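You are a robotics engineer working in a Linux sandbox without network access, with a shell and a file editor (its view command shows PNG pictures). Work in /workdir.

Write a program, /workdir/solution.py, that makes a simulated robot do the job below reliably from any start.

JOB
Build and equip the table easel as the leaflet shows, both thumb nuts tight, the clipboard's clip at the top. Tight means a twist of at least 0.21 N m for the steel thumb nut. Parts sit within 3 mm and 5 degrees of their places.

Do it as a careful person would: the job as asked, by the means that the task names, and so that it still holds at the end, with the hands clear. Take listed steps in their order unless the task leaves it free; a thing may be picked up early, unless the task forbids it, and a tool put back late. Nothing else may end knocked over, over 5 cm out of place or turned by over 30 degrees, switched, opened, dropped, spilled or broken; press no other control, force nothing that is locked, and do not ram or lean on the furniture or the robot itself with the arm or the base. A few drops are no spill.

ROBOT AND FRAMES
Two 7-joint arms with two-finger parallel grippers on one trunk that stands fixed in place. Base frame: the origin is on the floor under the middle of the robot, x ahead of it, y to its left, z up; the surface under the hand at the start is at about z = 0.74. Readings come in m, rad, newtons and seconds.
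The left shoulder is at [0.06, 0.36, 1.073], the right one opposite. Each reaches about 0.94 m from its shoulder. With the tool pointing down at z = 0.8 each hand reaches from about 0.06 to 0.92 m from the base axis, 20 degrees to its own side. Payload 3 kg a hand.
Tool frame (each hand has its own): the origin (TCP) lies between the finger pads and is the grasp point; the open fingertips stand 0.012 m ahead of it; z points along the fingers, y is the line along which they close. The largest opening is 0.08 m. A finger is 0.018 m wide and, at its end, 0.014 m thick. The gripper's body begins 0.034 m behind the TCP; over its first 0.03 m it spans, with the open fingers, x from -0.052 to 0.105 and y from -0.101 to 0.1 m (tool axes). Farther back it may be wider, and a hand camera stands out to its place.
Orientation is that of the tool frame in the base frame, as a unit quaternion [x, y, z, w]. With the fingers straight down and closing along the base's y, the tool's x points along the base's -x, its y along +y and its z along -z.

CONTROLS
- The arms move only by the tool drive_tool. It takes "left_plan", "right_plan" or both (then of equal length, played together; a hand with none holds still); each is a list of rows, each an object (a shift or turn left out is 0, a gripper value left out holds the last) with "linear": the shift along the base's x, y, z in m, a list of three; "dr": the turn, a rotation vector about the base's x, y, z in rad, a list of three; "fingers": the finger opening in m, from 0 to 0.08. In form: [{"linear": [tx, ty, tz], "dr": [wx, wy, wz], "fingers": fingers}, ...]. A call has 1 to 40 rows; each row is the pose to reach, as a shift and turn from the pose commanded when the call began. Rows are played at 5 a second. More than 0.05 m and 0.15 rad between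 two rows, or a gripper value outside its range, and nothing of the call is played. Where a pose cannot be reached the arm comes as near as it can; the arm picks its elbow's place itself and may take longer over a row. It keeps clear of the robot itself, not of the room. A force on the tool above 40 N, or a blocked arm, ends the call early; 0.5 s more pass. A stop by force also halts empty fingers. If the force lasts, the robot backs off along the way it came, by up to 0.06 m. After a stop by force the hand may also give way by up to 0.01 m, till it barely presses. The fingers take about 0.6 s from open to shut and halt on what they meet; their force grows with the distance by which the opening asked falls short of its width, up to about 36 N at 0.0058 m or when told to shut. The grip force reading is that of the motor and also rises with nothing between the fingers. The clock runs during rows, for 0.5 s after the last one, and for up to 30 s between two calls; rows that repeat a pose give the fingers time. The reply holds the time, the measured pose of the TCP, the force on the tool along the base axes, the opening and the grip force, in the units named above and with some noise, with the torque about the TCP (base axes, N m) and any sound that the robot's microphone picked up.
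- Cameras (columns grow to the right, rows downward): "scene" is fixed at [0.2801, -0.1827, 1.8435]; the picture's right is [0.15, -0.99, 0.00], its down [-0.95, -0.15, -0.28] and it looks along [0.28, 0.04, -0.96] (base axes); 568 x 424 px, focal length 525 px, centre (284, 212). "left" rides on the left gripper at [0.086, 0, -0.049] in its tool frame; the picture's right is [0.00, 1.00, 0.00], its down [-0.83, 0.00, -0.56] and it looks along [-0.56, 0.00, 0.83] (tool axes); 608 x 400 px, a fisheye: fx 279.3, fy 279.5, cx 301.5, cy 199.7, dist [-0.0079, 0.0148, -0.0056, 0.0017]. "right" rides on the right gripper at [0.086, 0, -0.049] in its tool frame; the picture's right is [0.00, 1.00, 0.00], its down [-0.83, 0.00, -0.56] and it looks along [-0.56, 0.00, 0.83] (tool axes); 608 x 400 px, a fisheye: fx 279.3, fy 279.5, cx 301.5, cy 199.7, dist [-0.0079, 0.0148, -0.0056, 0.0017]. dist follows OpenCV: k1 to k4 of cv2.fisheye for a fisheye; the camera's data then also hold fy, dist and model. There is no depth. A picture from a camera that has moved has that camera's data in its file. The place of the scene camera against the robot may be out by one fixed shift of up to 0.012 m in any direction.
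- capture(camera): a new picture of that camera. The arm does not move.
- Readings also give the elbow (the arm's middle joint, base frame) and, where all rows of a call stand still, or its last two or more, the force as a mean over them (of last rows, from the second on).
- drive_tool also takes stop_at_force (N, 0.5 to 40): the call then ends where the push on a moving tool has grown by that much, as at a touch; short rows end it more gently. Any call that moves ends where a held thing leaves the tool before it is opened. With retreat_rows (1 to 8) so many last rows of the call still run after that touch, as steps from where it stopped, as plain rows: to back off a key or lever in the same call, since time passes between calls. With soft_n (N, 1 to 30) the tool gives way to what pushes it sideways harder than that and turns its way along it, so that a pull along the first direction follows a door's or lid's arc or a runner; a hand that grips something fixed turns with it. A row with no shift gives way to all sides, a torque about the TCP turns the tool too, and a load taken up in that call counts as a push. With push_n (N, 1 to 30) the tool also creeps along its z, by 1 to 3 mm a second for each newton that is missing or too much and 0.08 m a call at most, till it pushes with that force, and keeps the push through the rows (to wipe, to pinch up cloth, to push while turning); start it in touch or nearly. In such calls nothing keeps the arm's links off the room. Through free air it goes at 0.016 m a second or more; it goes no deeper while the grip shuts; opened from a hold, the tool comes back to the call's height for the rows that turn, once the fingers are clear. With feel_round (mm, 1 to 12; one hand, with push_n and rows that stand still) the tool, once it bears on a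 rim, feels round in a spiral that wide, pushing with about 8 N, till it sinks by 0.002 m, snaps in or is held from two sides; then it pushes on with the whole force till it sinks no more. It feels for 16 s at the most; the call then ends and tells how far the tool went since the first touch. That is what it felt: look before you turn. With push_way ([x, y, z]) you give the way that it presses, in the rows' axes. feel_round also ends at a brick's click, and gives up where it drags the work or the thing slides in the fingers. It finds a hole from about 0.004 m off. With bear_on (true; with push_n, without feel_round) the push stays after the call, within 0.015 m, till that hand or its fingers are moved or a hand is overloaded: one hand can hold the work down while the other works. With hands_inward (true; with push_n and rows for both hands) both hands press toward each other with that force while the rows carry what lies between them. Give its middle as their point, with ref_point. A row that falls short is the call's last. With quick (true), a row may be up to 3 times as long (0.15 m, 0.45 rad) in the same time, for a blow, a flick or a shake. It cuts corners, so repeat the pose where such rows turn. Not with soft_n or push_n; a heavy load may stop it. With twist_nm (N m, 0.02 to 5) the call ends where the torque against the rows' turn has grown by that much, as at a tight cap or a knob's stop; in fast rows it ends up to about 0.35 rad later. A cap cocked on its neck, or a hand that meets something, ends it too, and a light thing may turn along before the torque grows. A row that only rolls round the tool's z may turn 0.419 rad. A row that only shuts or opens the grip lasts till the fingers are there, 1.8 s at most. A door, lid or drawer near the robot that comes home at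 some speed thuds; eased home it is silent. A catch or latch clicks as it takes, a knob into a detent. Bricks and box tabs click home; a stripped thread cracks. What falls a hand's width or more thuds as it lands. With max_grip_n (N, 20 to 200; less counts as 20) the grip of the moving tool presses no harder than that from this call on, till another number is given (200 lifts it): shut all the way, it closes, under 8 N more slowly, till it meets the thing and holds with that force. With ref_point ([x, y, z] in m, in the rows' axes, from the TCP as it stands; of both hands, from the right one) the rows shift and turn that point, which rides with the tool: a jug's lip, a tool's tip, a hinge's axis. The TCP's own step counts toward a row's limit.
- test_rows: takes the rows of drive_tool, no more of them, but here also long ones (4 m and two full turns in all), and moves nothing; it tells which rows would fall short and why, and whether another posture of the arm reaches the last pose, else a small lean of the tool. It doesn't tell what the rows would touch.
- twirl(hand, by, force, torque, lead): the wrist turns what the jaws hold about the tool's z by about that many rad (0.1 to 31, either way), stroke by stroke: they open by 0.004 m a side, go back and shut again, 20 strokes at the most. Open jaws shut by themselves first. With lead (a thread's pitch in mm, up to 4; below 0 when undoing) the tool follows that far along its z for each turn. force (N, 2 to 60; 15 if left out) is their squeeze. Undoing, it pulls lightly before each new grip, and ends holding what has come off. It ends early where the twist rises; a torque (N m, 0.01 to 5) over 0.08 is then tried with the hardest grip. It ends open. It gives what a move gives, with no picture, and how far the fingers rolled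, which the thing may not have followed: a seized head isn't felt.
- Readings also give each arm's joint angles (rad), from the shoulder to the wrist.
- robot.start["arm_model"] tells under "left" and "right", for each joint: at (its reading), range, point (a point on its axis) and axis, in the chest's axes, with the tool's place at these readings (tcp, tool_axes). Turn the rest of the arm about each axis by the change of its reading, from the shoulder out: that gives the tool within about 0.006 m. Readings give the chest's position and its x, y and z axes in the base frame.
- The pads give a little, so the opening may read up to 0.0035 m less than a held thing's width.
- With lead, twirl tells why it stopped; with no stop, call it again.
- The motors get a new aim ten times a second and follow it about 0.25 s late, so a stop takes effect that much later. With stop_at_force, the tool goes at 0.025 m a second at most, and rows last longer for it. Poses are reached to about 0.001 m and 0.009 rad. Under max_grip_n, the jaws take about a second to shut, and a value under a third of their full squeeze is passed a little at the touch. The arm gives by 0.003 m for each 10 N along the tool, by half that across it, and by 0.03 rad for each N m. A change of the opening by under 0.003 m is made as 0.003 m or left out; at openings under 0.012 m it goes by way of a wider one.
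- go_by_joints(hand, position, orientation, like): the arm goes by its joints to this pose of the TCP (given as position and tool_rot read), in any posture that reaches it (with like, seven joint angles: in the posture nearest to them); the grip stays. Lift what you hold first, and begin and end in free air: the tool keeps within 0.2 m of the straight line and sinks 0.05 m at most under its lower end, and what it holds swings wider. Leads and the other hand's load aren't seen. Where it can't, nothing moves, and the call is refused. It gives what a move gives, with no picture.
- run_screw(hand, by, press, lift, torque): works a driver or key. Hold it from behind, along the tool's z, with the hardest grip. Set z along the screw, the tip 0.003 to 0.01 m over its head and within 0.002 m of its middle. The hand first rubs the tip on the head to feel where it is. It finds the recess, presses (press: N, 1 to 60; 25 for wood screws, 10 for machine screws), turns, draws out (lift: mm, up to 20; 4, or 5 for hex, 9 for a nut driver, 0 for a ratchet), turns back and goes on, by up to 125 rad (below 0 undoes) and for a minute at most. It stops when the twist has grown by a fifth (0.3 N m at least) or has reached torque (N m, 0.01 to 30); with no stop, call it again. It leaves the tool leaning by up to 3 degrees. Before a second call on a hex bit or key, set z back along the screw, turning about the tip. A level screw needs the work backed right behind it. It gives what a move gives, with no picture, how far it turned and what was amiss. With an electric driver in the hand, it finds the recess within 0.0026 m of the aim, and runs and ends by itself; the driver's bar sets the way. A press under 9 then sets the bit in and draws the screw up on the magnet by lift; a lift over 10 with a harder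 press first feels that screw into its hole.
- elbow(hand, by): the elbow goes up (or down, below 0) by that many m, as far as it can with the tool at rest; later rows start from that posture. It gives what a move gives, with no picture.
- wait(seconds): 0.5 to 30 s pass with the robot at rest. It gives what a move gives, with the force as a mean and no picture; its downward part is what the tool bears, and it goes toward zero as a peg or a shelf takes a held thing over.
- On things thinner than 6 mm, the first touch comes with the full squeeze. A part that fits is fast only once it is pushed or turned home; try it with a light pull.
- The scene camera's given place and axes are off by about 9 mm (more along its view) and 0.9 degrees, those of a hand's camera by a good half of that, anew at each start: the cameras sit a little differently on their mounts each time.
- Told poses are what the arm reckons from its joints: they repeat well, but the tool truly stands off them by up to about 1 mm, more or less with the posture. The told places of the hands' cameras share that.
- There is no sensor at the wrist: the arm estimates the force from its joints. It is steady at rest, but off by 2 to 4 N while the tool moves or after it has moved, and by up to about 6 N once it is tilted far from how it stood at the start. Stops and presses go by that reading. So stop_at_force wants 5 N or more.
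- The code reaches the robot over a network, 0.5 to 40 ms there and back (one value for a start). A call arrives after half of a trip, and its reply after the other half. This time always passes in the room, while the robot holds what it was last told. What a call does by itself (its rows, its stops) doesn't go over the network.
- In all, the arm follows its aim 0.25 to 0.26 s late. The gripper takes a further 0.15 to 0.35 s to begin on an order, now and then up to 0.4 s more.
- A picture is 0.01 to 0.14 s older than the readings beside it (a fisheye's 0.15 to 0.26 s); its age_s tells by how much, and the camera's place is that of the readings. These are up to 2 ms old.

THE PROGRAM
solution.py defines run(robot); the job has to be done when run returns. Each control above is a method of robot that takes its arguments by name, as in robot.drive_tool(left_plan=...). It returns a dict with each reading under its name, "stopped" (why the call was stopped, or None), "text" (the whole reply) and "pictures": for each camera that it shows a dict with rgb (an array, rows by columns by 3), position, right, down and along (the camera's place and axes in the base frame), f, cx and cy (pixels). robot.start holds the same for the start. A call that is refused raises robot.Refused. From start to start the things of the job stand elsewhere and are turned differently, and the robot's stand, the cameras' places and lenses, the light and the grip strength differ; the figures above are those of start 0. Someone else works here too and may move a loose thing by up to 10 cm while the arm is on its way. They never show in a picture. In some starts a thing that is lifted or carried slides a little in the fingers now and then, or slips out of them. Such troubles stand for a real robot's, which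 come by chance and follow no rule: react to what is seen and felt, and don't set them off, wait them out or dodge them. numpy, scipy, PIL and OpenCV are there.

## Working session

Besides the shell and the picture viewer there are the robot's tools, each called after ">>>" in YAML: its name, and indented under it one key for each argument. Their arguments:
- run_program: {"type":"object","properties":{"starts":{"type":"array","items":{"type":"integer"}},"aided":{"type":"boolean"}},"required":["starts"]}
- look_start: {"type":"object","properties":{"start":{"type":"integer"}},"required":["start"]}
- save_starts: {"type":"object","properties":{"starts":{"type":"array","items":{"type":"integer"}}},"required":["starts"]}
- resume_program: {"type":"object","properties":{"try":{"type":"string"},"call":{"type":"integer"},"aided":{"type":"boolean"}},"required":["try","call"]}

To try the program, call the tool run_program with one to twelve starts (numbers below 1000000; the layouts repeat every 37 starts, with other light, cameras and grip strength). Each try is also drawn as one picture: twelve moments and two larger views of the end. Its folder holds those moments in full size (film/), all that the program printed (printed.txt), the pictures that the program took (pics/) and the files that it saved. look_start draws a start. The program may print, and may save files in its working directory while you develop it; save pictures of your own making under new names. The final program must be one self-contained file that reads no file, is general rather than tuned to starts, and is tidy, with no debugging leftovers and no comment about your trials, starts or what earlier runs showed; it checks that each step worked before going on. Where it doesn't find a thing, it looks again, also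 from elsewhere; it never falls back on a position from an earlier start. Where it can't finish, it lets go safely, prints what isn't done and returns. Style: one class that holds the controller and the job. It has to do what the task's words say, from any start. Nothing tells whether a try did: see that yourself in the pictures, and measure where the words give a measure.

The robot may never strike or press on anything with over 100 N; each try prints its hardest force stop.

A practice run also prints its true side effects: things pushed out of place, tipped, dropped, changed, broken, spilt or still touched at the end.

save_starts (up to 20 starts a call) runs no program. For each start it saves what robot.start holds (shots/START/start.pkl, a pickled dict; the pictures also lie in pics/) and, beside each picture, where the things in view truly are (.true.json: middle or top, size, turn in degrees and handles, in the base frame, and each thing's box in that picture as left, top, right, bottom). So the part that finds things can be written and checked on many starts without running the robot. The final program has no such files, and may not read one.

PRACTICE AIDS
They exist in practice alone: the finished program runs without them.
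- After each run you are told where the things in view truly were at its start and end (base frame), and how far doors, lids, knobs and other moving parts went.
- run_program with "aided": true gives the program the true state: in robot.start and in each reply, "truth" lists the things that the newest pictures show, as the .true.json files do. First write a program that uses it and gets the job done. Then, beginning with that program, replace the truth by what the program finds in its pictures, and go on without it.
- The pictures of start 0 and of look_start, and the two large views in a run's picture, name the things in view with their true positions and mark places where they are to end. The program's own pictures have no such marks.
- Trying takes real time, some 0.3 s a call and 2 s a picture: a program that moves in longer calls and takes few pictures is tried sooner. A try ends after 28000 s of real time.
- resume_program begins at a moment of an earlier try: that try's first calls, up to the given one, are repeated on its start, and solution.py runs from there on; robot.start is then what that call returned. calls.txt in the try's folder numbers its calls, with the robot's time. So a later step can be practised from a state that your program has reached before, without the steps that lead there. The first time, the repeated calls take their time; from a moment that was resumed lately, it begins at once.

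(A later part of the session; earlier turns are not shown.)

>>> run_program:
  starts: [201,204,168,169,170,171,172,174,175,176,177,178]

```text
start 201: the program ran to its end; ended at 1785 s after 830 calls; force stops 0; side effects: none; picture: runs/045_start201/film.png
truly, at the start (base frame, m): black clamp bar middle [0.645, 0.2, 0.765], turned -90.0 degrees; lipped easel ledge middle [0.83, 0.2, 0.773], turned -90.0 degrees; easel cheek middle [0.64, -0.435, 0.802], turned 180.0 degrees; easel slat middle [0.705, 0.2, 0.764], turned -90.0 degrees; red stop peg middle [0.628, -0.299, 0.763], turned 135.0 degrees; nylon washer middle [0.555, 0.03, 0.751], turned -90.0 degrees; blue water cup middle [0.566, 0.349, 0.769], turned -52.0 degrees; easel cheek middle [0.57, -0.435, 0.802], turned 180.0 degrees; easel slat middle [0.766, 0.2, 0.764], turned -90.0 degrees; red stop peg middle [0.584, -0.247, 0.756], turned -91.0 degrees; nylon washer middle [0.555, -0.025, 0.751], turned -90.0 degrees; yellow water cup middle [0.565, 0.202, 0.772], turned -90.0 degrees; green low-tack tape middle [0.572, 0.1, 0.758], turned -43.0 degrees; sketch clipboard middle [0.77, -0.435, 0.771], turned -90.0 degrees; steel thumb nut middle [0.539, -0.085, 0.757], turned 159.0 degrees; steel thumb nut middle [0.504, -0.132, 0.751], turned -18.0 degrees
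truly, at the end (base frame, m): black clamp bar middle [0.826, -0.076, 0.787], turned -90.0 degrees; lipped easel ledge middle [0.633, -0.077, 0.809], turned -90.0 degrees; easel cheek middle [0.733, -0.007, 0.802], turned -90.0 degrees; easel slat middle [0.758, -0.076, 0.845], turned -90.0 degrees; red stop peg middle [0.755, -0.183, 0.855], turned 119.0 degrees; blue water cup middle [0.648, -0.242, 0.776], turned -68.0 degrees; easel cheek middle [0.734, -0.147, 0.801], turned -90.0 degrees; easel slat middle [0.696, -0.077, 0.823], turned -90.0 degrees; red stop peg middle [0.754, 0.031, 0.855], turned 4.0 degrees; nylon washer middle [0.827, -0.111, 0.795], turned -83.0 degrees; yellow water cup middle [0.724, -0.241, 0.776], turned -63.0 degrees; green low-tack tape middle [0.805, -0.239, 0.774], turned -37.0 degrees; sketch clipboard middle [0.69, -0.077, 0.838], turned -90.0 degrees; steel thumb nut middle [0.827, -0.041, 0.806], turned 141.0 degrees; steel thumb nut middle [0.827, -0.111, 0.806], turned -37.0 degrees; yellow painting smock middle [0.939, 0.482, 0.772], its own corners (two of the hem, then the upper outer ends) [[0.934, 0.561, 0.741], [0.944, 0.489, 0.741], [0.841, 0.433, 0.741], [1.016, 0.537, 0.741]], the middle of its top edge [0.917, 0.399, 0.745], 20% lying open
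trouble: the nut isn't where it was
trouble: the slat slipped out of the fingers
The easel is built and equipped.

start 204: the program ran to its end; ended at 1711 s after 807 calls; force stops 0; side effects: none; picture: runs/045_start204/film.png
truly, at the start (base frame, m): black clamp bar middle [0.695, 0.15, 0.765], turned -90.0 degrees; lipped easel ledge middle [0.88, 0.15, 0.773], turned -90.0 degrees; easel cheek middle [0.69, -0.485, 0.802], turned -180.0 degrees; easel slat middle [0.755, 0.15, 0.764], turned -90.0 degrees; red stop peg middle [0.724, -0.378, 0.763], turned 82.0 degrees; nylon washer middle [0.602, -0.139, 0.751], turned 140.0 degrees; blue water cup middle [0.673, 0.297, 0.769], turned 9.0 degrees; easel cheek middle [0.62, -0.485, 0.802], turned -180.0 degrees; easel slat middle [0.816, 0.15, 0.764], turned -90.0 degrees; red stop peg middle [0.821, -0.348, 0.763], turned 68.0 degrees; nylon washer middle [0.731, 0.061, 0.751], turned 94.0 degrees; yellow water cup middle [0.597, 0.141, 0.772], turned 58.0 degrees; green low-tack tape middle [0.633, 0.052, 0.758], turned 132.0 degrees; sketch clipboard middle [0.82, -0.485, 0.771], turned -90.0 degrees; steel thumb nut middle [0.615, -0.079, 0.757], turned 83.0 degrees; steel thumb nut middle [0.618, -0.205, 0.757], turned -59.0 degrees
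truly, at the end (base frame, m): black clamp bar middle [0.879, -0.128, 0.787], turned -90.0 degrees; lipped easel ledge middle [0.686, -0.126, 0.809], turned -91.0 degrees; easel cheek middle [0.787, -0.057, 0.802], turned -90.0 degrees; easel slat middle [0.749, -0.126, 0.823], turned -91.0 degrees; red stop peg middle [0.809, -0.019, 0.855], turned 82.0 degrees; nylon washer middle [0.879, -0.092, 0.795], turned 158.0 degrees; blue water cup middle [0.697, -0.291, 0.776], turned -3.0 degrees; easel cheek middle [0.786, -0.197, 0.801], turned -91.0 degrees; easel slat middle [0.811, -0.126, 0.845], turned -91.0 degrees; red stop peg middle [0.806, -0.233, 0.855], turned 24.0 degrees; yellow water cup middle [0.774, -0.291, 0.776], turned 43.0 degrees; green low-tack tape middle [0.855, -0.292, 0.774], turned 41.0 degrees; sketch clipboard middle [0.742, -0.127, 0.838], turned -91.0 degrees; steel thumb nut middle [0.879, -0.163, 0.806], turned 81.0 degrees; steel thumb nut middle [0.88, -0.093, 0.806], turned -133.0 degrees; yellow painting smock middle [0.989, 0.432, 0.772], its own corners (two of the hem, then the upper outer ends) [[0.984, 0.511, 0.741], [0.994, 0.439, 0.741], [0.891, 0.383, 0.741], [1.066, 0.487, 0.741]], the middle of its top edge [0.967, 0.349, 0.745], 20% lying open
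The easel is built and equipped.

start 168: the program ran to its end; ended at 1603 s after 713 calls; force stops 0; side effects: none; picture: runs/045_start168/film.png
truly, at the start (base frame, m): black clamp bar middle [0.595, 0.15, 0.765], turned -90.0 degrees; lipped easel ledge middle [0.78, 0.15, 0.773], turned -90.0 degrees; easel cheek middle [0.59, -0.485, 0.802], turned -180.0 degrees; easel slat middle [0.655, 0.15, 0.764], turned -90.0 degrees; red stop peg middle [0.519, -0.31, 0.768], turned -52.0 degrees; nylon washer middle [0.741, 0.141, 0.751], turned 12.0 degrees; blue water cup middle [0.542, 0.245, 0.772], turned -9.0 degrees; easel cheek middle [0.52, -0.485, 0.802], turned -180.0 degrees; easel slat middle [0.716, 0.15, 0.764], turned -90.0 degrees; red stop peg middle [0.691, -0.359, 0.763], turned 167.0 degrees; nylon washer middle [0.481, -0.014, 0.751], turned -89.0 degrees; yellow water cup middle [0.529, 0.137, 0.772], turned 179.0 degrees; green low-tack tape middle [0.515, 0.06, 0.758], turned -90.0 degrees; sketch clipboard middle [0.72, -0.485, 0.771], turned -90.0 degrees; steel thumb nut middle [0.505, -0.135, 0.757], turned -90.0 degrees; steel thumb nut middle [0.482, -0.206, 0.757], turned 160.0 degrees
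truly, at the end (base frame, m): black clamp bar middle [0.778, -0.126, 0.787], turned -90.0 degrees; lipped easel ledge middle [0.585, -0.126, 0.809], turned -90.0 degrees; easel cheek middle [0.686, -0.057, 0.802], turned -90.0 degrees; easel slat middle [0.649, -0.127, 0.823], turned -90.0 degrees; red stop peg middle [0.706, -0.234, 0.854], turned 54.0 degrees; nylon washer middle [0.779, -0.162, 0.795], turned 28.0 degrees; blue water cup middle [0.598, -0.29, 0.776], turned 65.0 degrees; easel cheek middle [0.686, -0.197, 0.801], turned -90.0 degrees; easel slat middle [0.711, -0.127, 0.845], turned -90.0 degrees; red stop peg middle [0.708, -0.02, 0.855], turned 165.0 degrees; nylon washer middle [0.779, -0.092, 0.795], turned -16.0 degrees; yellow water cup middle [0.673, -0.291, 0.776], turned -106.0 degrees; green low-tack tape middle [0.756, -0.291, 0.774], turned -90.0 degrees; sketch clipboard middle [0.642, -0.127, 0.838], turned -90.0 degrees; steel thumb nut middle [0.779, -0.092, 0.806], turned -36.0 degrees; steel thumb nut middle [0.779, -0.162, 0.806], turned -158.0 degrees
The easel is built and equipped.

start 169: the program ran to its end; ended at 2679 s after 1284 calls; force stops 0; side effects: none; picture: runs/045_start169/film.png
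truly, at the start (base frame, m): black clamp bar middle [0.745, 0.3, 0.765], turned -90.0 degrees; lipped easel ledge middle [0.93, 0.3, 0.773], turned -90.0 degrees; easel cheek middle [0.74, -0.335, 0.802], turned -180.0 degrees; easel slat middle [0.805, 0.3, 0.764], turned -90.0 degrees; red stop peg middle [0.676, -0.16, 0.763], turned 125.0 degrees; nylon washer middle [0.64, 0.113, 0.751], turned -31.0 degrees; blue water cup middle [0.628, 0.412, 0.772], turned 131.0 degrees; easel cheek middle [0.67, -0.335, 0.802], turned -180.0 degrees; easel slat middle [0.866, 0.3, 0.764], turned -90.0 degrees; red stop peg middle [0.773, -0.242, 0.763], turned 11.0 degrees; nylon washer middle [0.655, 0.075, 0.751], turned -90.0 degrees; yellow water cup middle [0.65, 0.311, 0.772], turned 102.0 degrees; green low-tack tape middle [0.651, 0.201, 0.758], turned -111.0 degrees; sketch clipboard middle [0.87, -0.335, 0.771], turned -90.0 degrees; steel thumb nut middle [0.655, 0.015, 0.757], turned -90.0 degrees; steel thumb nut middle [0.616, -0.117, 0.757], turned -154.0 degrees
truly, at the end (base frame, m): black clamp bar middle [0.927, 0.022, 0.787], turned -90.0 degrees; lipped easel ledge middle [0.735, 0.021, 0.809], turned -90.0 degrees; easel cheek middle [0.835, 0.091, 0.802], turned -90.0 degrees; easel slat middle [0.798, 0.021, 0.823], turned -90.0 degrees; red stop peg middle [0.856, 0.128, 0.855], turned 155.0 degrees; blue water cup middle [0.748, -0.143, 0.776], turned -63.0 degrees; easel cheek middle [0.835, -0.049, 0.801], turned -90.0 degrees; easel slat middle [0.86, 0.021, 0.845], turned -90.0 degrees; red stop peg middle [0.856, -0.086, 0.854], turned -104.0 degrees; nylon washer middle [0.928, -0.013, 0.795], turned 71.0 degrees; yellow water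 cup middle [0.823, -0.143, 0.776], turned 117.0 degrees; green low-tack tape middle [0.905, -0.142, 0.774], turned 128.0 degrees; sketch clipboard middle [0.791, 0.021, 0.838], turned -90.0 degrees; steel thumb nut middle [0.928, -0.013, 0.806], turned -159.0 degrees; steel thumb nut middle [0.928, 0.057, 0.806], turned 90.0 degrees
trouble: the peg isn't where it was
trouble: the nut isn't where it was
trouble: the tape isn't where it was
trouble: the washer isn't where it was
trouble: the nut isn't where it was
trouble: the slat slipped out of the fingers
trouble: the slat isn't where it was
trouble: the ledge isn't where it was
The easel is built and equipped.

start 170: the program ran to its end; ended at 1668 s after 768 calls; force stops 0; side effects: none; picture: runs/045_start170/film.png
truly, at the start (base frame, m): black clamp bar middle [0.695, 0.15, 0.765], turned -90.0 degrees; lipped easel ledge middle [0.88, 0.15, 0.773], turned -90.0 degrees; easel cheek middle [0.69, -0.485, 0.802], turned -180.0 degrees; easel slat middle [0.755, 0.15, 0.764], turned -90.0 degrees; red stop peg middle [0.662, -0.426, 0.763], turned 116.0 degrees; nylon washer middle [0.709, 0.034, 0.751], turned -6.0 degrees; blue water cup middle [0.582, 0.242, 0.772], turned 55.0 degrees; easel cheek middle [0.62, -0.485, 0.802], turned -180.0 degrees; easel slat middle [0.816, 0.15, 0.764], turned -90.0 degrees; red stop peg middle [0.6, -0.32, 0.768], turned -90.0 degrees; nylon washer middle [0.601, -0.067, 0.751], turned -60.0 degrees; yellow water cup middle [0.615, 0.152, 0.772], turned -90.0 degrees; green low-tack tape middle [0.637, 0.045, 0.758], turned 7.0 degrees; sketch clipboard middle [0.82, -0.485, 0.771], turned -90.0 degrees; steel thumb nut middle [0.605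, -0.135, 0.757], turned -90.0 degrees; steel thumb nut middle [0.586, -0.199, 0.757], turned -44.0 degrees
truly, at the end (base frame, m): black clamp bar middle [0.878, -0.126, 0.787], turned -90.0 degrees; lipped easel ledge middle [0.685, -0.126, 0.809], turned -90.0 degrees; easel cheek middle [0.785, -0.056, 0.802], turned -90.0 degrees; easel slat middle [0.748, -0.125, 0.823], turned -90.0 degrees; red stop peg middle [0.807, -0.018, 0.855], turned 46.0 degrees; nylon washer middle [0.879, -0.161, 0.795], turned -50.0 degrees; blue water cup middle [0.698, -0.291, 0.776], turned 85.0 degrees; easel cheek middle [0.785, -0.196, 0.801], turned -90.0 degrees; easel slat middle [0.81, -0.125, 0.846], turned -90.0 degrees; red stop peg middle [0.806, -0.232, 0.854], turned -76.0 degrees; yellow water cup middle [0.775, -0.29, 0.776], turned 22.0 degrees; green low-tack tape middle [0.856, -0.29, 0.774], turned -7.0 degrees; sketch clipboard middle [0.741, -0.126, 0.838], turned -90.0 degrees; steel thumb nut middle [0.878, -0.09, 0.806], turned -139.0 degrees; steel thumb nut middle [0.879, -0.16, 0.806], turned -45.0 degrees; yellow painting smock middle [0.989, 0.432, 0.772], its own corners (two of the hem, then the upper outer ends) [[0.984, 0.511, 0.741], [0.994, 0.439, 0.741], [0.891, 0.383, 0.741], [1.066, 0.487, 0.741]], the middle of its top edge [0.967, 0.349, 0.745], 20% lying open
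trouble: the peg slipped out of the fingers
trouble: the yellow cup slipped out of the fingers
The easel is built and equipped.

start 171: the program ran to its end; ended at 1645 s after 740 calls; force stops 0; side effects: none; picture: runs/045_start171/film.png
truly, at the start (base frame, m): black clamp bar middle [0.695, 0.1, 0.765], turned -90.0 degrees; lipped easel ledge middle [0.88, 0.1, 0.773], turned -90.0 degrees; easel cheek middle [0.69, -0.535, 0.802], turned -180.0 degrees; easel slat middle [0.755, 0.1, 0.764], turned -90.0 degrees; red stop peg middle [0.588, -0.477, 0.763], turned -151.0 degrees; nylon washer middle [0.585, -0.127, 0.751], turned 5.0 degrees; blue water cup middle [0.612, 0.224, 0.772], turned -97.0 degrees; easel cheek middle [0.62, -0.535, 0.802], turned -180.0 degrees; easel slat middle [0.816, 0.1, 0.764], turned -90.0 degrees; red stop peg middle [0.622, -0.347, 0.763], turned -170.0 degrees; nylon washer middle [0.671, 0.025, 0.751], turned -48.0 degrees; yellow water cup middle [0.615, 0.102, 0.772], turned -90.0 degrees; green low-tack tape middle [0.615, 0.01, 0.758], turned -90.0 degrees; sketch clipboard middle [0.82, -0.535, 0.771], turned -90.0 degrees; steel thumb nut middle [0.605, -0.185, 0.757], turned -90.0 degrees; steel thumb nut middle [0.576, -0.234, 0.757], turned 130.0 degrees
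truly, at the end (base frame, m): black clamp bar middle [0.879, -0.177, 0.787], turned -90.0 degrees; lipped easel ledge middle [0.686, -0.176, 0.809], turned -90.0 degrees; easel cheek middle [0.786, -0.106, 0.802], turned -90.0 degrees; easel slat middle [0.749, -0.176, 0.823], turned -90.0 degrees; red stop peg middle [0.807, -0.07, 0.855], turned 178.0 degrees; nylon washer middle [0.879, -0.211, 0.795], turned 34.0 degrees; blue water cup middle [0.698, -0.341, 0.776], turned -67.0 degrees; easel cheek middle [0.786, -0.246, 0.801], turned -90.0 degrees; easel slat middle [0.811, -0.176, 0.845], turned -90.0 degrees; red stop peg middle [0.807, -0.284, 0.854], turned -168.0 degrees; nylon washer middle [0.878, -0.141, 0.795], turned -109.0 degrees; yellow water cup middle [0.774, -0.34, 0.776], turned -150.0 degrees; green low-tack tape middle [0.857, -0.34, 0.774], turned -180.0 degrees; sketch clipboard middle [0.742, -0.176, 0.838], turned -90.0 degrees; steel thumb nut middle [0.879, -0.211, 0.806], turned 5.0 degrees; steel thumb nut middle [0.879, -0.141, 0.806], turned -154.0 degrees
The easel is built and equipped.

start 172: the program ran to its end; ended at 1609 s after 681 calls; force stops 0; side effects: none; picture: runs/045_start172/film.png
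truly, at the start (base frame, m): black clamp bar middle [0.595, 0.2, 0.765], turned -90.0 degrees; lipped easel ledge middle [0.78, 0.2, 0.773], turned -90.0 degrees; easel cheek middle [0.59, -0.435, 0.802], turned 180.0 degrees; easel slat middle [0.655, 0.2, 0.764], turned -90.0 degrees; red stop peg middle [0.559, -0.323, 0.763], turned -9.0 degrees; nylon washer middle [0.531, 0.084, 0.751], turned 96.0 degrees; blue water cup middle [0.483, 0.287, 0.772], turned 176.0 degrees; easel cheek middle [0.52, -0.435, 0.802], turned 180.0 degrees; easel slat middle [0.716, 0.2, 0.764], turned -90.0 degrees; red stop peg middle [0.643, -0.301, 0.763], turned -163.0 degrees; nylon washer middle [0.693, 0.223, 0.751], turned 0.0 degrees; yellow water cup middle [0.482, 0.186, 0.772], turned 16.0 degrees; green low-tack tape middle [0.5, -0.025, 0.758], turned 94.0 degrees; sketch clipboard middle [0.72, -0.435, 0.771], turned -90.0 degrees; steel thumb nut middle [0.505, -0.085, 0.757], turned -90.0 degrees; steel thumb nut middle [0.505, -0.147, 0.757], turned -90.0 degrees
truly, at the end (base frame, m): black clamp bar middle [0.764, 0.019, 0.787], turned -85.0 degrees; lipped easel ledge middle [0.572, 0.003, 0.809], turned -85.0 degrees; easel cheek middle [0.667, 0.082, 0.802], turned -85.0 degrees; easel slat middle [0.697, 0.015, 0.845], turned -85.0 degrees; red stop peg middle [0.702, -0.092, 0.855], turned 24.0 degrees; blue water cup middle [0.598, -0.158, 0.776], turned 75.0 degrees; easel cheek middle [0.678, -0.058, 0.801], turned -85.0 degrees; easel slat middle [0.635, 0.009, 0.823], turned -85.0 degrees; red stop peg middle [0.685, 0.12, 0.855], turned -160.0 degrees; nylon washer middle [0.768, -0.016, 0.795], turned 80.0 degrees; yellow water cup middle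 [0.674, -0.153, 0.776], turned -79.0 degrees; green low-tack tape middle [0.755, -0.147, 0.774], turned 173.0 degrees; sketch clipboard middle [0.628, 0.012, 0.838], turned -85.0 degrees; steel thumb nut middle [0.762, 0.054, 0.806], turned 112.0 degrees; steel thumb nut middle [0.767, -0.016, 0.806], turned -47.0 degrees; yellow painting smock middle [0.889, 0.482, 0.772], its own corners (two of the hem, then the upper outer ends) [[0.884, 0.561, 0.741], [0.894, 0.489, 0.741], [0.791, 0.433, 0.741], [0.966, 0.537, 0.741]], the middle of its top edge [0.867, 0.399, 0.745], 20% lying open
trouble: the yellow cup slid in the fingers
The easel is built and equipped.

start 174: the program ran to its end; ended at 1312 s after 568 calls; force stops 0; side effects: none; picture: runs/045_start174/film.png
truly, at the start (base frame, m): black clamp bar middle [0.595, 0.2, 0.765], turned -90.0 degrees; lipped easel ledge middle [0.78, 0.2, 0.773], turned -90.0 degrees; easel cheek middle [0.59, -0.435, 0.802], turned 180.0 degrees; easel slat middle [0.655, 0.2, 0.764], turned -90.0 degrees; red stop peg middle [0.646, -0.313, 0.763], turned 164.0 degrees; nylon washer middle [0.482, 0.188, 0.751], turned -111.0 degrees; blue water cup middle [0.501, 0.324, 0.772], turned -143.0 degrees; easel cheek middle [0.52, -0.435, 0.802], turned 180.0 degrees; easel slat middle [0.716, 0.2, 0.764], turned -90.0 degrees; red stop peg middle [0.53, -0.294, 0.763], turned -124.0 degrees; nylon washer middle [0.511, 0.009, 0.751], turned -69.0 degrees; yellow water cup middle [0.504, 0.25, 0.772], turned 0.0 degrees; green low-tack tape middle [0.515, 0.11, 0.758], turned -90.0 degrees; sketch clipboard middle [0.72, -0.435, 0.771], turned -90.0 degrees; steel thumb nut middle [0.505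, -0.085, 0.757], turned -90.0 degrees; steel thumb nut middle [0.467, -0.14, 0.757], turned -79.0 degrees
truly, at the end (base frame, m): black clamp bar middle [0.778, -0.077, 0.787], turned -90.0 degrees; lipped easel ledge middle [0.584, -0.077, 0.809], turned -90.0 degrees; easel cheek middle [0.685, -0.007, 0.802], turned -90.0 degrees; easel slat middle [0.71, -0.077, 0.845], turned -90.0 degrees; red stop peg middle [0.706, 0.03, 0.855], turned 164.0 degrees; nylon washer middle [0.777, -0.112, 0.795], turned -96.0 degrees; blue water cup middle [0.596, -0.24, 0.776], turned -83.0 degrees; easel cheek middle [0.685, -0.147, 0.801], turned -90.0 degrees; easel slat middle [0.648, -0.077, 0.823], turned -90.0 degrees; red stop peg middle [0.706, -0.184, 0.855], turned -122.0 degrees; nylon washer middle [0.778, -0.042, 0.795], turned 6.0 degrees; yellow water cup middle [0.673, -0.241, 0.776], turned 90.0 degrees; green low-tack tape middle [0.755, -0.24, 0.774], turned -90.0 degrees; sketch clipboard middle [0.641, -0.076, 0.838], turned -90.0 degrees; steel thumb nut middle [0.778, -0.042, 0.806], turned 98.0 degrees; steel thumb nut middle [0.778, -0.112, 0.806], turned -20.0 degrees
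The easel is built and equipped.

start 175: the program ran to its end; ended at 1896 s after 770 calls; force stops 1, the hardest at 40 N; side effects: none; picture: runs/045_start175/film.png
truly, at the start (base frame, m): black clamp bar middle [0.595, 0.3, 0.765], turned -90.0 degrees; lipped easel ledge middle [0.78, 0.3, 0.773], turned -90.0 degrees; easel cheek middle [0.59, -0.335, 0.802], turned -180.0 degrees; easel slat middle [0.655, 0.3, 0.764], turned -90.0 degrees; red stop peg middle [0.473, -0.218, 0.763], turned -151.0 degrees; nylon washer middle [0.681, 0.274, 0.751], turned -22.0 degrees; blue water cup middle [0.485, 0.417, 0.772], turned -159.0 degrees; easel cheek middle [0.52, -0.335, 0.802], turned -180.0 degrees; easel slat middle [0.716, 0.3, 0.764], turned -90.0 degrees; red stop peg middle [0.488, -0.263, 0.763], turned -133.0 degrees; nylon washer middle [0.5, 0.146, 0.751], turned -43.0 degrees; yellow water cup middle [0.515, 0.302, 0.772], turned -90.0 degrees; green low-tack tape middle [0.486, 0.23, 0.758], turned -70.0 degrees; sketch clipboard middle [0.72, -0.335, 0.771], turned -90.0 degrees; steel thumb nut middle [0.521, 0.013, 0.757], turned 76.0 degrees; steel thumb nut middle [0.486, -0.087, 0.757], turned 162.0 degrees
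truly, at the end (base frame, m): black clamp bar middle [0.779, 0.023, 0.787], turned -90.0 degrees; lipped easel ledge middle [0.586, 0.023, 0.809], turned -90.0 degrees; easel cheek middle [0.686, 0.093, 0.802], turned -90.0 degrees; easel slat middle [0.711, 0.022, 0.845], turned 90.0 degrees; red stop peg middle [0.708, 0.129, 0.855], turned 164.0 degrees; nylon washer middle [0.779, -0.012, 0.795], turned 158.0 degrees; blue water cup middle [0.598, -0.14, 0.776], turned 81.0 degrees; easel cheek middle [0.686, -0.047, 0.801], turned -90.0 degrees; easel slat middle [0.649, 0.022, 0.823], turned -90.0 degrees; red stop peg middle [0.707, -0.085, 0.854], turned 42.0 degrees; nylon washer middle [0.779, 0.058, 0.795], turned 136.0 degrees; yellow water cup middle [0.674, -0.141, 0.776], turned -60.0 degrees; green low-tack tape middle [0.756, -0.141, 0.774], turned -117.0 degrees; sketch clipboard middle [0.642, 0.023, 0.838], turned -90.0 degrees; steel thumb nut middle [0.779, 0.058, 0.806], turned -120.0 degrees; steel thumb nut middle [0.779, -0.012, 0.806], turned -4.0 degrees
trouble: the washer isn't where it was
trouble: the nut slipped out of the fingers
trouble: the peg slipped out of the fingers
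trouble: the peg isn't where it was
The easel is built and equipped.

start 176: the program ran to its end; ended at 1577 s after 708 calls; force stops 0; side effects: none; picture: runs/045_start176/film.png
truly, at the start (base frame, m): black clamp bar middle [0.695, 0.2, 0.765], turned -90.0 degrees; lipped easel ledge middle [0.88, 0.2, 0.773], turned -90.0 degrees; easel cheek middle [0.69, -0.435, 0.802], turned -180.0 degrees; easel slat middle [0.755, 0.2, 0.764], turned -90.0 degrees; red stop peg middle [0.581, -0.366, 0.763], turned 77.0 degrees; nylon washer middle [0.714, 0.078, 0.751], turned 96.0 degrees; blue water cup middle [0.604, 0.35, 0.768], turned -150.0 degrees; easel cheek middle [0.62, -0.435, 0.802], turned -180.0 degrees; easel slat middle [0.816, 0.2, 0.764], turned -90.0 degrees; red stop peg middle [0.663, -0.303, 0.763], turned 154.0 degrees; nylon washer middle [0.62, 0.079, 0.751], turned 105.0 degrees; yellow water cup middle [0.638, 0.243, 0.772], turned -69.0 degrees; green low-tack tape middle [0.624, 0.136, 0.758], turned 179.0 degrees; sketch clipboard middle [0.82, -0.435, 0.771], turned -90.0 degrees; steel thumb nut middle [0.605, -0.085, 0.757], turned -90.0 degrees; steel thumb nut middle [0.608, -0.183, 0.757], turned -145.0 degrees
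truly, at the end (base frame, m): black clamp bar middle [0.878, -0.077, 0.787], turned -90.0 degrees; lipped easel ledge middle [0.685, -0.077, 0.809], turned -90.0 degrees; easel cheek middle [0.785, -0.007, 0.802], turned -90.0 degrees; easel slat middle [0.748, -0.077, 0.823], turned -90.0 degrees; red stop peg middle [0.806, -0.183, 0.854], turned 78.0 degrees; nylon washer middle [0.878, -0.042, 0.795], turned 87.0 degrees; blue water cup middle [0.698, -0.242, 0.776], turned 153.0 degrees; easel cheek middle [0.785, -0.147, 0.801], turned -90.0 degrees; easel slat middle [0.81, -0.077, 0.845], turned -90.0 degrees; red stop peg middle [0.806, 0.031, 0.855], turned 123.0 degrees; nylon washer middle [0.878, -0.112, 0.795], turned 30.0 degrees; yellow water cup middle [0.774, -0.241, 0.776], turned -68.0 degrees; green low-tack tape middle [0.856, -0.241, 0.774], turned 180.0 degrees; sketch clipboard middle [0.741, -0.077, 0.838], turned -90.0 degrees; yellow painting smock middle [0.989, 0.482, 0.772], its own corners (two of the hem, then the upper outer ends) [[0.984, 0.561, 0.741], [0.994, 0.489, 0.741], [0.891, 0.433, 0.741], [1.066, 0.537, 0.741]], the middle of its top edge [0.967, 0.399, 0.745], 20% lying open
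trouble: the washer isn't where it was
trouble: the ledge isn't where it was
trouble: the peg wasn't caught
The easel is built and equipped.

start 177: the program ran to its end; ended at 1600 s after 752 calls; force stops 0; side effects: none; picture: runs/045_start177/film.png
truly, at the start (base frame, m): black clamp bar middle [0.695, 0.2, 0.765], turned -90.0 degrees; lipped easel ledge middle [0.88, 0.2, 0.773], turned -90.0 degrees; easel cheek middle [0.69, -0.435, 0.802], turned 180.0 degrees; easel slat middle [0.755, 0.2, 0.764], turned -90.0 degrees; red stop peg middle [0.691, -0.297, 0.763], turned 73.0 degrees; nylon washer middle [0.605, 0.03, 0.751], turned -90.0 degrees; blue water cup middle [0.633, 0.327, 0.772], turned -102.0 degrees; easel cheek middle [0.62, -0.435, 0.802], turned 180.0 degrees; easel slat middle [0.816, 0.2, 0.764], turned -90.0 degrees; red stop peg middle [0.725, -0.337, 0.763], turned -57.0 degrees; nylon washer middle [0.605, -0.025, 0.751], turned -90.0 degrees; yellow water cup middle [0.61, 0.192, 0.772], turned -81.0 degrees; green low-tack tape middle [0.615, 0.11, 0.758], turned -90.0 degrees; sketch clipboard middle [0.82, -0.435, 0.771], turned -90.0 degrees; steel thumb nut middle [0.605, -0.085, 0.757], turned -90.0 degrees; steel thumb nut middle [0.605, -0.147, 0.757], turned -90.0 degrees
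truly, at the end (base frame, m): black clamp bar middle [0.877, -0.079, 0.787], turned -90.0 degrees; lipped easel ledge middle [0.684, -0.077, 0.809], turned -90.0 degrees; easel cheek middle [0.785, -0.008, 0.802], turned -91.0 degrees; easel slat middle [0.748, -0.077, 0.823], turned -90.0 degrees; red stop peg middle [0.806, 0.03, 0.855], turned 29.0 degrees; blue water cup middle [0.696, -0.242, 0.776], turned -147.0 degrees; easel cheek middle [0.784, -0.148, 0.801], turned -90.0 degrees; easel slat middle [0.81, -0.078, 0.845], turned -90.0 degrees; red stop peg middle [0.805, -0.184, 0.855], turned -60.0 degrees; nylon washer middle [0.877, -0.113, 0.795], turned -71.0 degrees; yellow water cup middle [0.773, -0.242, 0.776], turned -67.0 degrees; green low-tack tape middle [0.854, -0.242, 0.774], turned -105.0 degrees; sketch clipboard middle [0.741, -0.077, 0.838], turned -90.0 degrees; yellow painting smock middle [0.989, 0.482, 0.772], its own corners (two of the hem, then the upper outer ends) [[0.984, 0.561, 0.741], [0.994, 0.489, 0.741], [0.891, 0.433, 0.741], [1.066, 0.537, 0.741]], the middle of its top edge [0.967, 0.399, 0.745], 20% lying open
trouble: the ledge isn't where it was
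The easel is built and equipped.

start 178: the program ran to its end; ended at 1610 s after 714 calls; force stops 0; side effects: none; picture: runs/045_start178/film.png
truly, at the start (base frame, m): black clamp bar middle [0.545, 0.25, 0.765], turned -90.0 degrees; lipped easel ledge middle [0.73, 0.25, 0.773], turned -90.0 degrees; easel cheek middle [0.54, -0.385, 0.802], turned 180.0 degrees; easel slat middle [0.605, 0.25, 0.764], turned -90.0 degrees; red stop peg middle [0.513, -0.247, 0.763], turned -102.0 degrees; nylon washer middle [0.485, 0.066, 0.751], turned 35.0 degrees; blue water cup middle [0.405, 0.315, 0.77], turned -149.0 degrees; easel cheek middle [0.47, -0.385, 0.802], turned 180.0 degrees; easel slat middle [0.666, 0.25, 0.764], turned -90.0 degrees; red stop peg middle [0.498, -0.289, 0.763], turned 48.0 degrees; nylon washer middle [0.441, 0.016, 0.751], turned -117.0 degrees; yellow water cup middle [0.488, 0.236, 0.772], turned 6.0 degrees; green low-tack tape middle [0.465, 0.16, 0.758], turned -90.0 degrees; sketch clipboard middle [0.67, -0.385, 0.771], turned -90.0 degrees; steel thumb nut middle [0.455, -0.035, 0.757], turned -90.0 degrees; steel thumb nut middle [0.407, -0.18, 0.752], turned -109.0 degrees
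truly, at the end (base frame, m): black clamp bar middle [0.728, -0.027, 0.787], turned -90.0 degrees; lipped easel ledge middle [0.535, -0.028, 0.809], turned -90.0 degrees; easel cheek middle [0.636, 0.042, 0.802], turned -90.0 degrees; easel slat middle [0.66, -0.028, 0.845], turned -90.0 degrees; red stop peg middle [0.657, 0.079, 0.855], turned -116.0 degrees; nylon washer middle [0.728, -0.063, 0.795], turned 6.0 degrees; blue water cup middle [0.547, -0.193, 0.776], turned -89.0 degrees; easel cheek middle [0.635, -0.098, 0.801], turned -90.0 degrees; easel slat middle [0.598, -0.028, 0.823], turned -90.0 degrees; red stop peg middle [0.656, -0.135, 0.855], turned 49.0 degrees; nylon washer middle [0.728, 0.007, 0.795], turned 64.0 degrees; yellow water cup middle [0.624, -0.193, 0.776], turned -39.0 degrees; green low-tack tape middle [0.706, -0.192, 0.774], turned -90.0 degrees; sketch clipboard middle [0.592, -0.027, 0.838], turned -90.0 degrees; steel thumb nut middle [0.728, 0.007, 0.806], turned 176.0 degrees; steel thumb nut middle [0.728, -0.063, 0.806], turned 37.0 degrees
trouble: the nut isn't where it was
The easel is built and equipped.
```

```bash
cd /workdir && cmp solution.py final_v5.py && echo same && ls runs/045_start172 runs/045_start172/film && cat runs/045_start172/printed.txt | head -80
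```

```text
same
runs/045_start172:
calls.txt
film
film.png
pics
printed.txt
solution.py

runs/045_start172/film:
00_0s.png
01_47s.png
02_84s.png
03_159s.png
04_230s.png
05_360s.png
06_524s.png
07_720s.png
08_993s.png
09_1183s.png
10_1400s.png
11_1609s.png
trouble: the yellow cup slid in the fingers
The easel is built and equipped.
```

View /workdir/runs/045_start172/film.png

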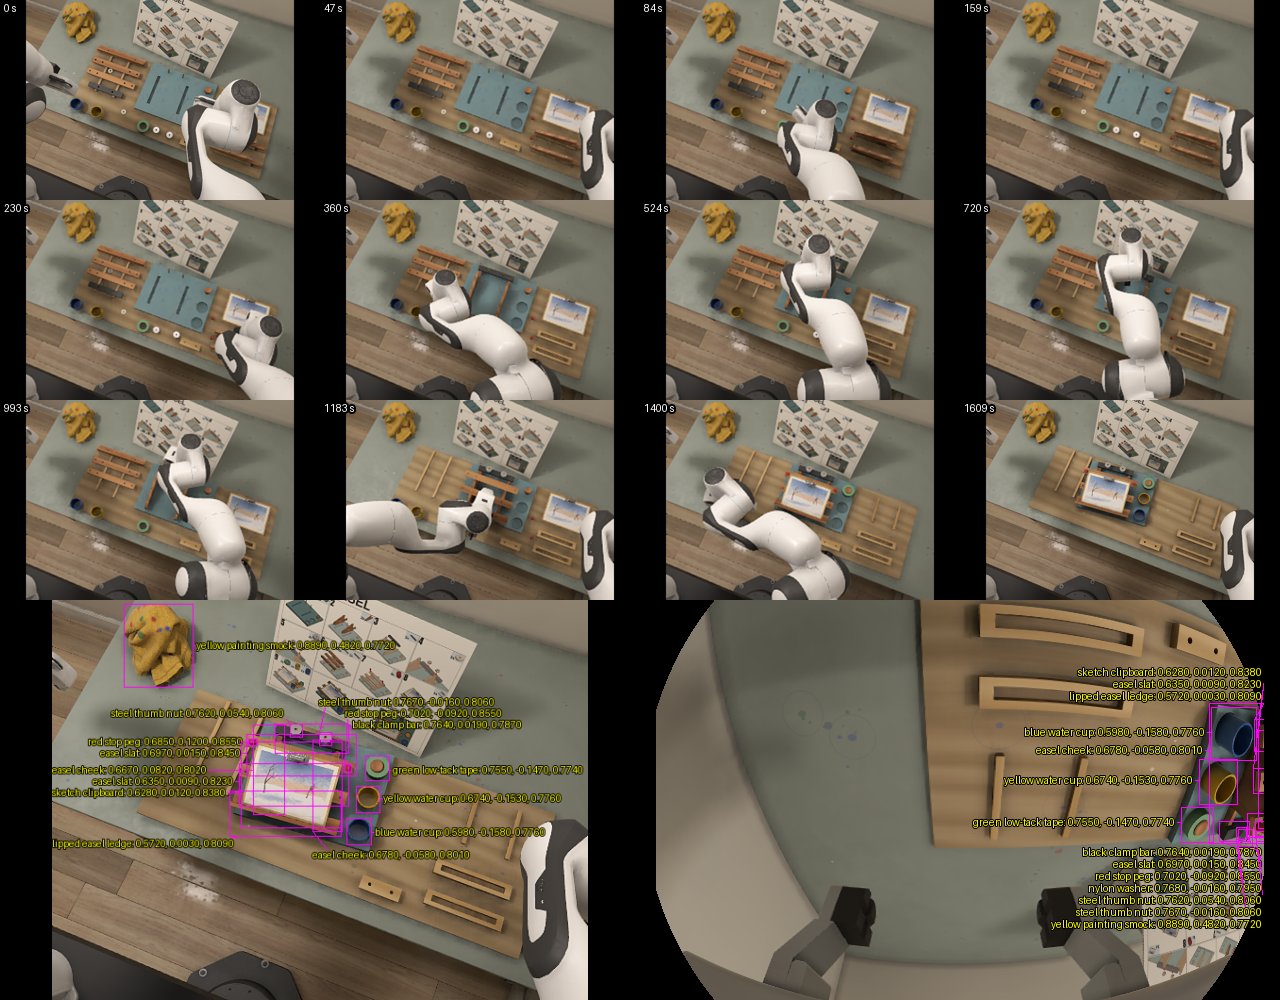

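```bash
cd /workdir && wc -l runs/045_start172/calls.txt && tail -n 130 runs/045_start172/calls.txt | cut -c1-230; ls runs/045_start172/pics | tail -n 40
```

```text
681 runs/045_start172/calls.txt
552 1290.2 s drive_tool
553 1292.0 s drive_tool
554 1292.0 s capture
555 1297.7 s drive_tool
556 1297.8 s capture
557 1302.3 s drive_tool
558 1302.3 s capture
559 1303.3 s drive_tool
560 1305.5 s drive_tool
561 1307.0 s drive_tool
562 1308.8 s drive_tool
563 1308.8 s capture
564 1329.0 s drive_tool
565 1329.1 s capture
566 1330.8 s drive_tool
567 1330.9 s capture
568 1335.1 s drive_tool
569 1336.8 s drive_tool
570 1336.9 s capture
571 1338.4 s drive_tool
572 1340.2 s drive_tool
573 1342.6 s drive_tool
574 1342.7 s capture
575 1348.3 s drive_tool
576 1348.3 s capture
577 1349.3 s drive_tool
578 1351.5 s drive_tool
579 1353.2 s drive_tool
580 1355.0 s drive_tool
581 1355.0 s capture
582 1377.9 s drive_tool
583 1379.7 s drive_tool
584 1379.7 s capture
585 1384.6 s drive_tool
586 1384.6 s capture
587 1386.2 s drive_tool
588 1388.0 s drive_tool
589 1388.0 s capture
590 1400.5 s drive_tool
591 1401.6 s drive_tool
592 1401.7 s capture
593 1402.6 s drive_tool
594 1404.8 s drive_tool
595 1407.0 s drive_tool
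596 1408.7 s drive_tool
597 1408.8 s capture
598 1410.4 s drive_tool
599 1412.4 s drive_tool
600 1414.1 s drive_tool
601 1415.3 s drive_tool
602 1418.9 s drive_tool
603 1418.9 s capture
604 1419.9 s drive_tool
605 1422.1 s drive_tool
606 1424.0 s drive_tool
607 1425.8 s drive_tool
608 1425.8 s capture
609 1448.2 s drive_tool
610 1451.6 s drive_tool
611 1451.6 s capture
612 1454.1 s drive_tool
613 1454.1 s capture
614 1455.9 s drive_tool
615 1456.0 s capture
616 1458.0 s drive_tool
617 1458.0 s capture
618 1460.1 s drive_tool
619 1460.1 s capture
620 1462.1 s drive_tool
621 1463.6 s drive_tool
622 1465.3 s drive_tool
623 1482.4 s drive_tool
624 1482.5 s capture
625 1484.7 s drive_tool
626 1484.7 s capture
627 1486.7 s drive_tool
628 1486.8 s capture
629 1488.2 s drive_tool
630 1488.2 s capture
631 1490.3 s drive_tool
632 1492.1 s drive_tool
633 1499.6 s drive_tool
634 1499.7 s capture
635 1501.9 s drive_tool
636 1502.0 s capture
637 1503.6 s drive_tool
638 1503.6 s capture
639 1505.9 s drive_tool
640 1505.9 s capture
641 1508.0 s drive_tool
642 1508.0 s capture
643 1510.0 s drive_tool
644 1510.1 s capture
645 1512.2 s drive_tool
646 1514.1 s drive_tool
647 1515.5 s drive_tool
648 1532.6 s drive_tool
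649 1532.7 s capture
650 1535.2 s drive_tool
651 1535.2 s capture
652 1537.2 s drive_tool
653 1537.3 s capture
654 1540.7 s drive_tool
655 1540.8 s capture
656 1542.4 s drive_tool
657 1544.1 s drive_tool
658 1544.2 s capture
659 1551.6 s drive_tool
660 1555.5 s drive_tool
661 1555.6 s capture
662 1556.6 s drive_tool
663 1558.7 s drive_tool
664 1560.7 s drive_tool
665 1562.6 s drive_tool
666 1562.7 s capture
667 1581.5 s drive_tool
668 1584.0 s drive_tool
669 1584.0 s capture
670 1588.0 s drive_tool
671 1588.1 s capture
672 1589.7 s drive_tool
673 1591.4 s drive_tool
674 1591.5 s capture
675 1596.2 s drive_tool
676 1596.2 s capture
677 1600.7 s drive_tool
678 1600.8 s capture
679 1602.1 s drive_tool
680 1607.3 s drive_tool
681 1608.7 s drive_tool
683_right.json
683_right.png
685_right.json
685_right.png
689_right.json
689_right.png
691_right.json
691_right.png
693_right.json
693_right.png
695_right.json
695_right.png
697_right.json
697_right.png
699_right.json
699_right.png
704_right.json
704_right.png
706_right.json
706_right.png
708_right.json
708_right.png
710_right.json
710_right.png
713_right.json
713_right.png
716_left.json
716_left.png
722_left.json
722_left.png
725_left.json
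725_left.png
727_left.json
727_left.png
730_left.json
730_left.png
732_left.json
732_left.png
734_left.json
734_left.png
```

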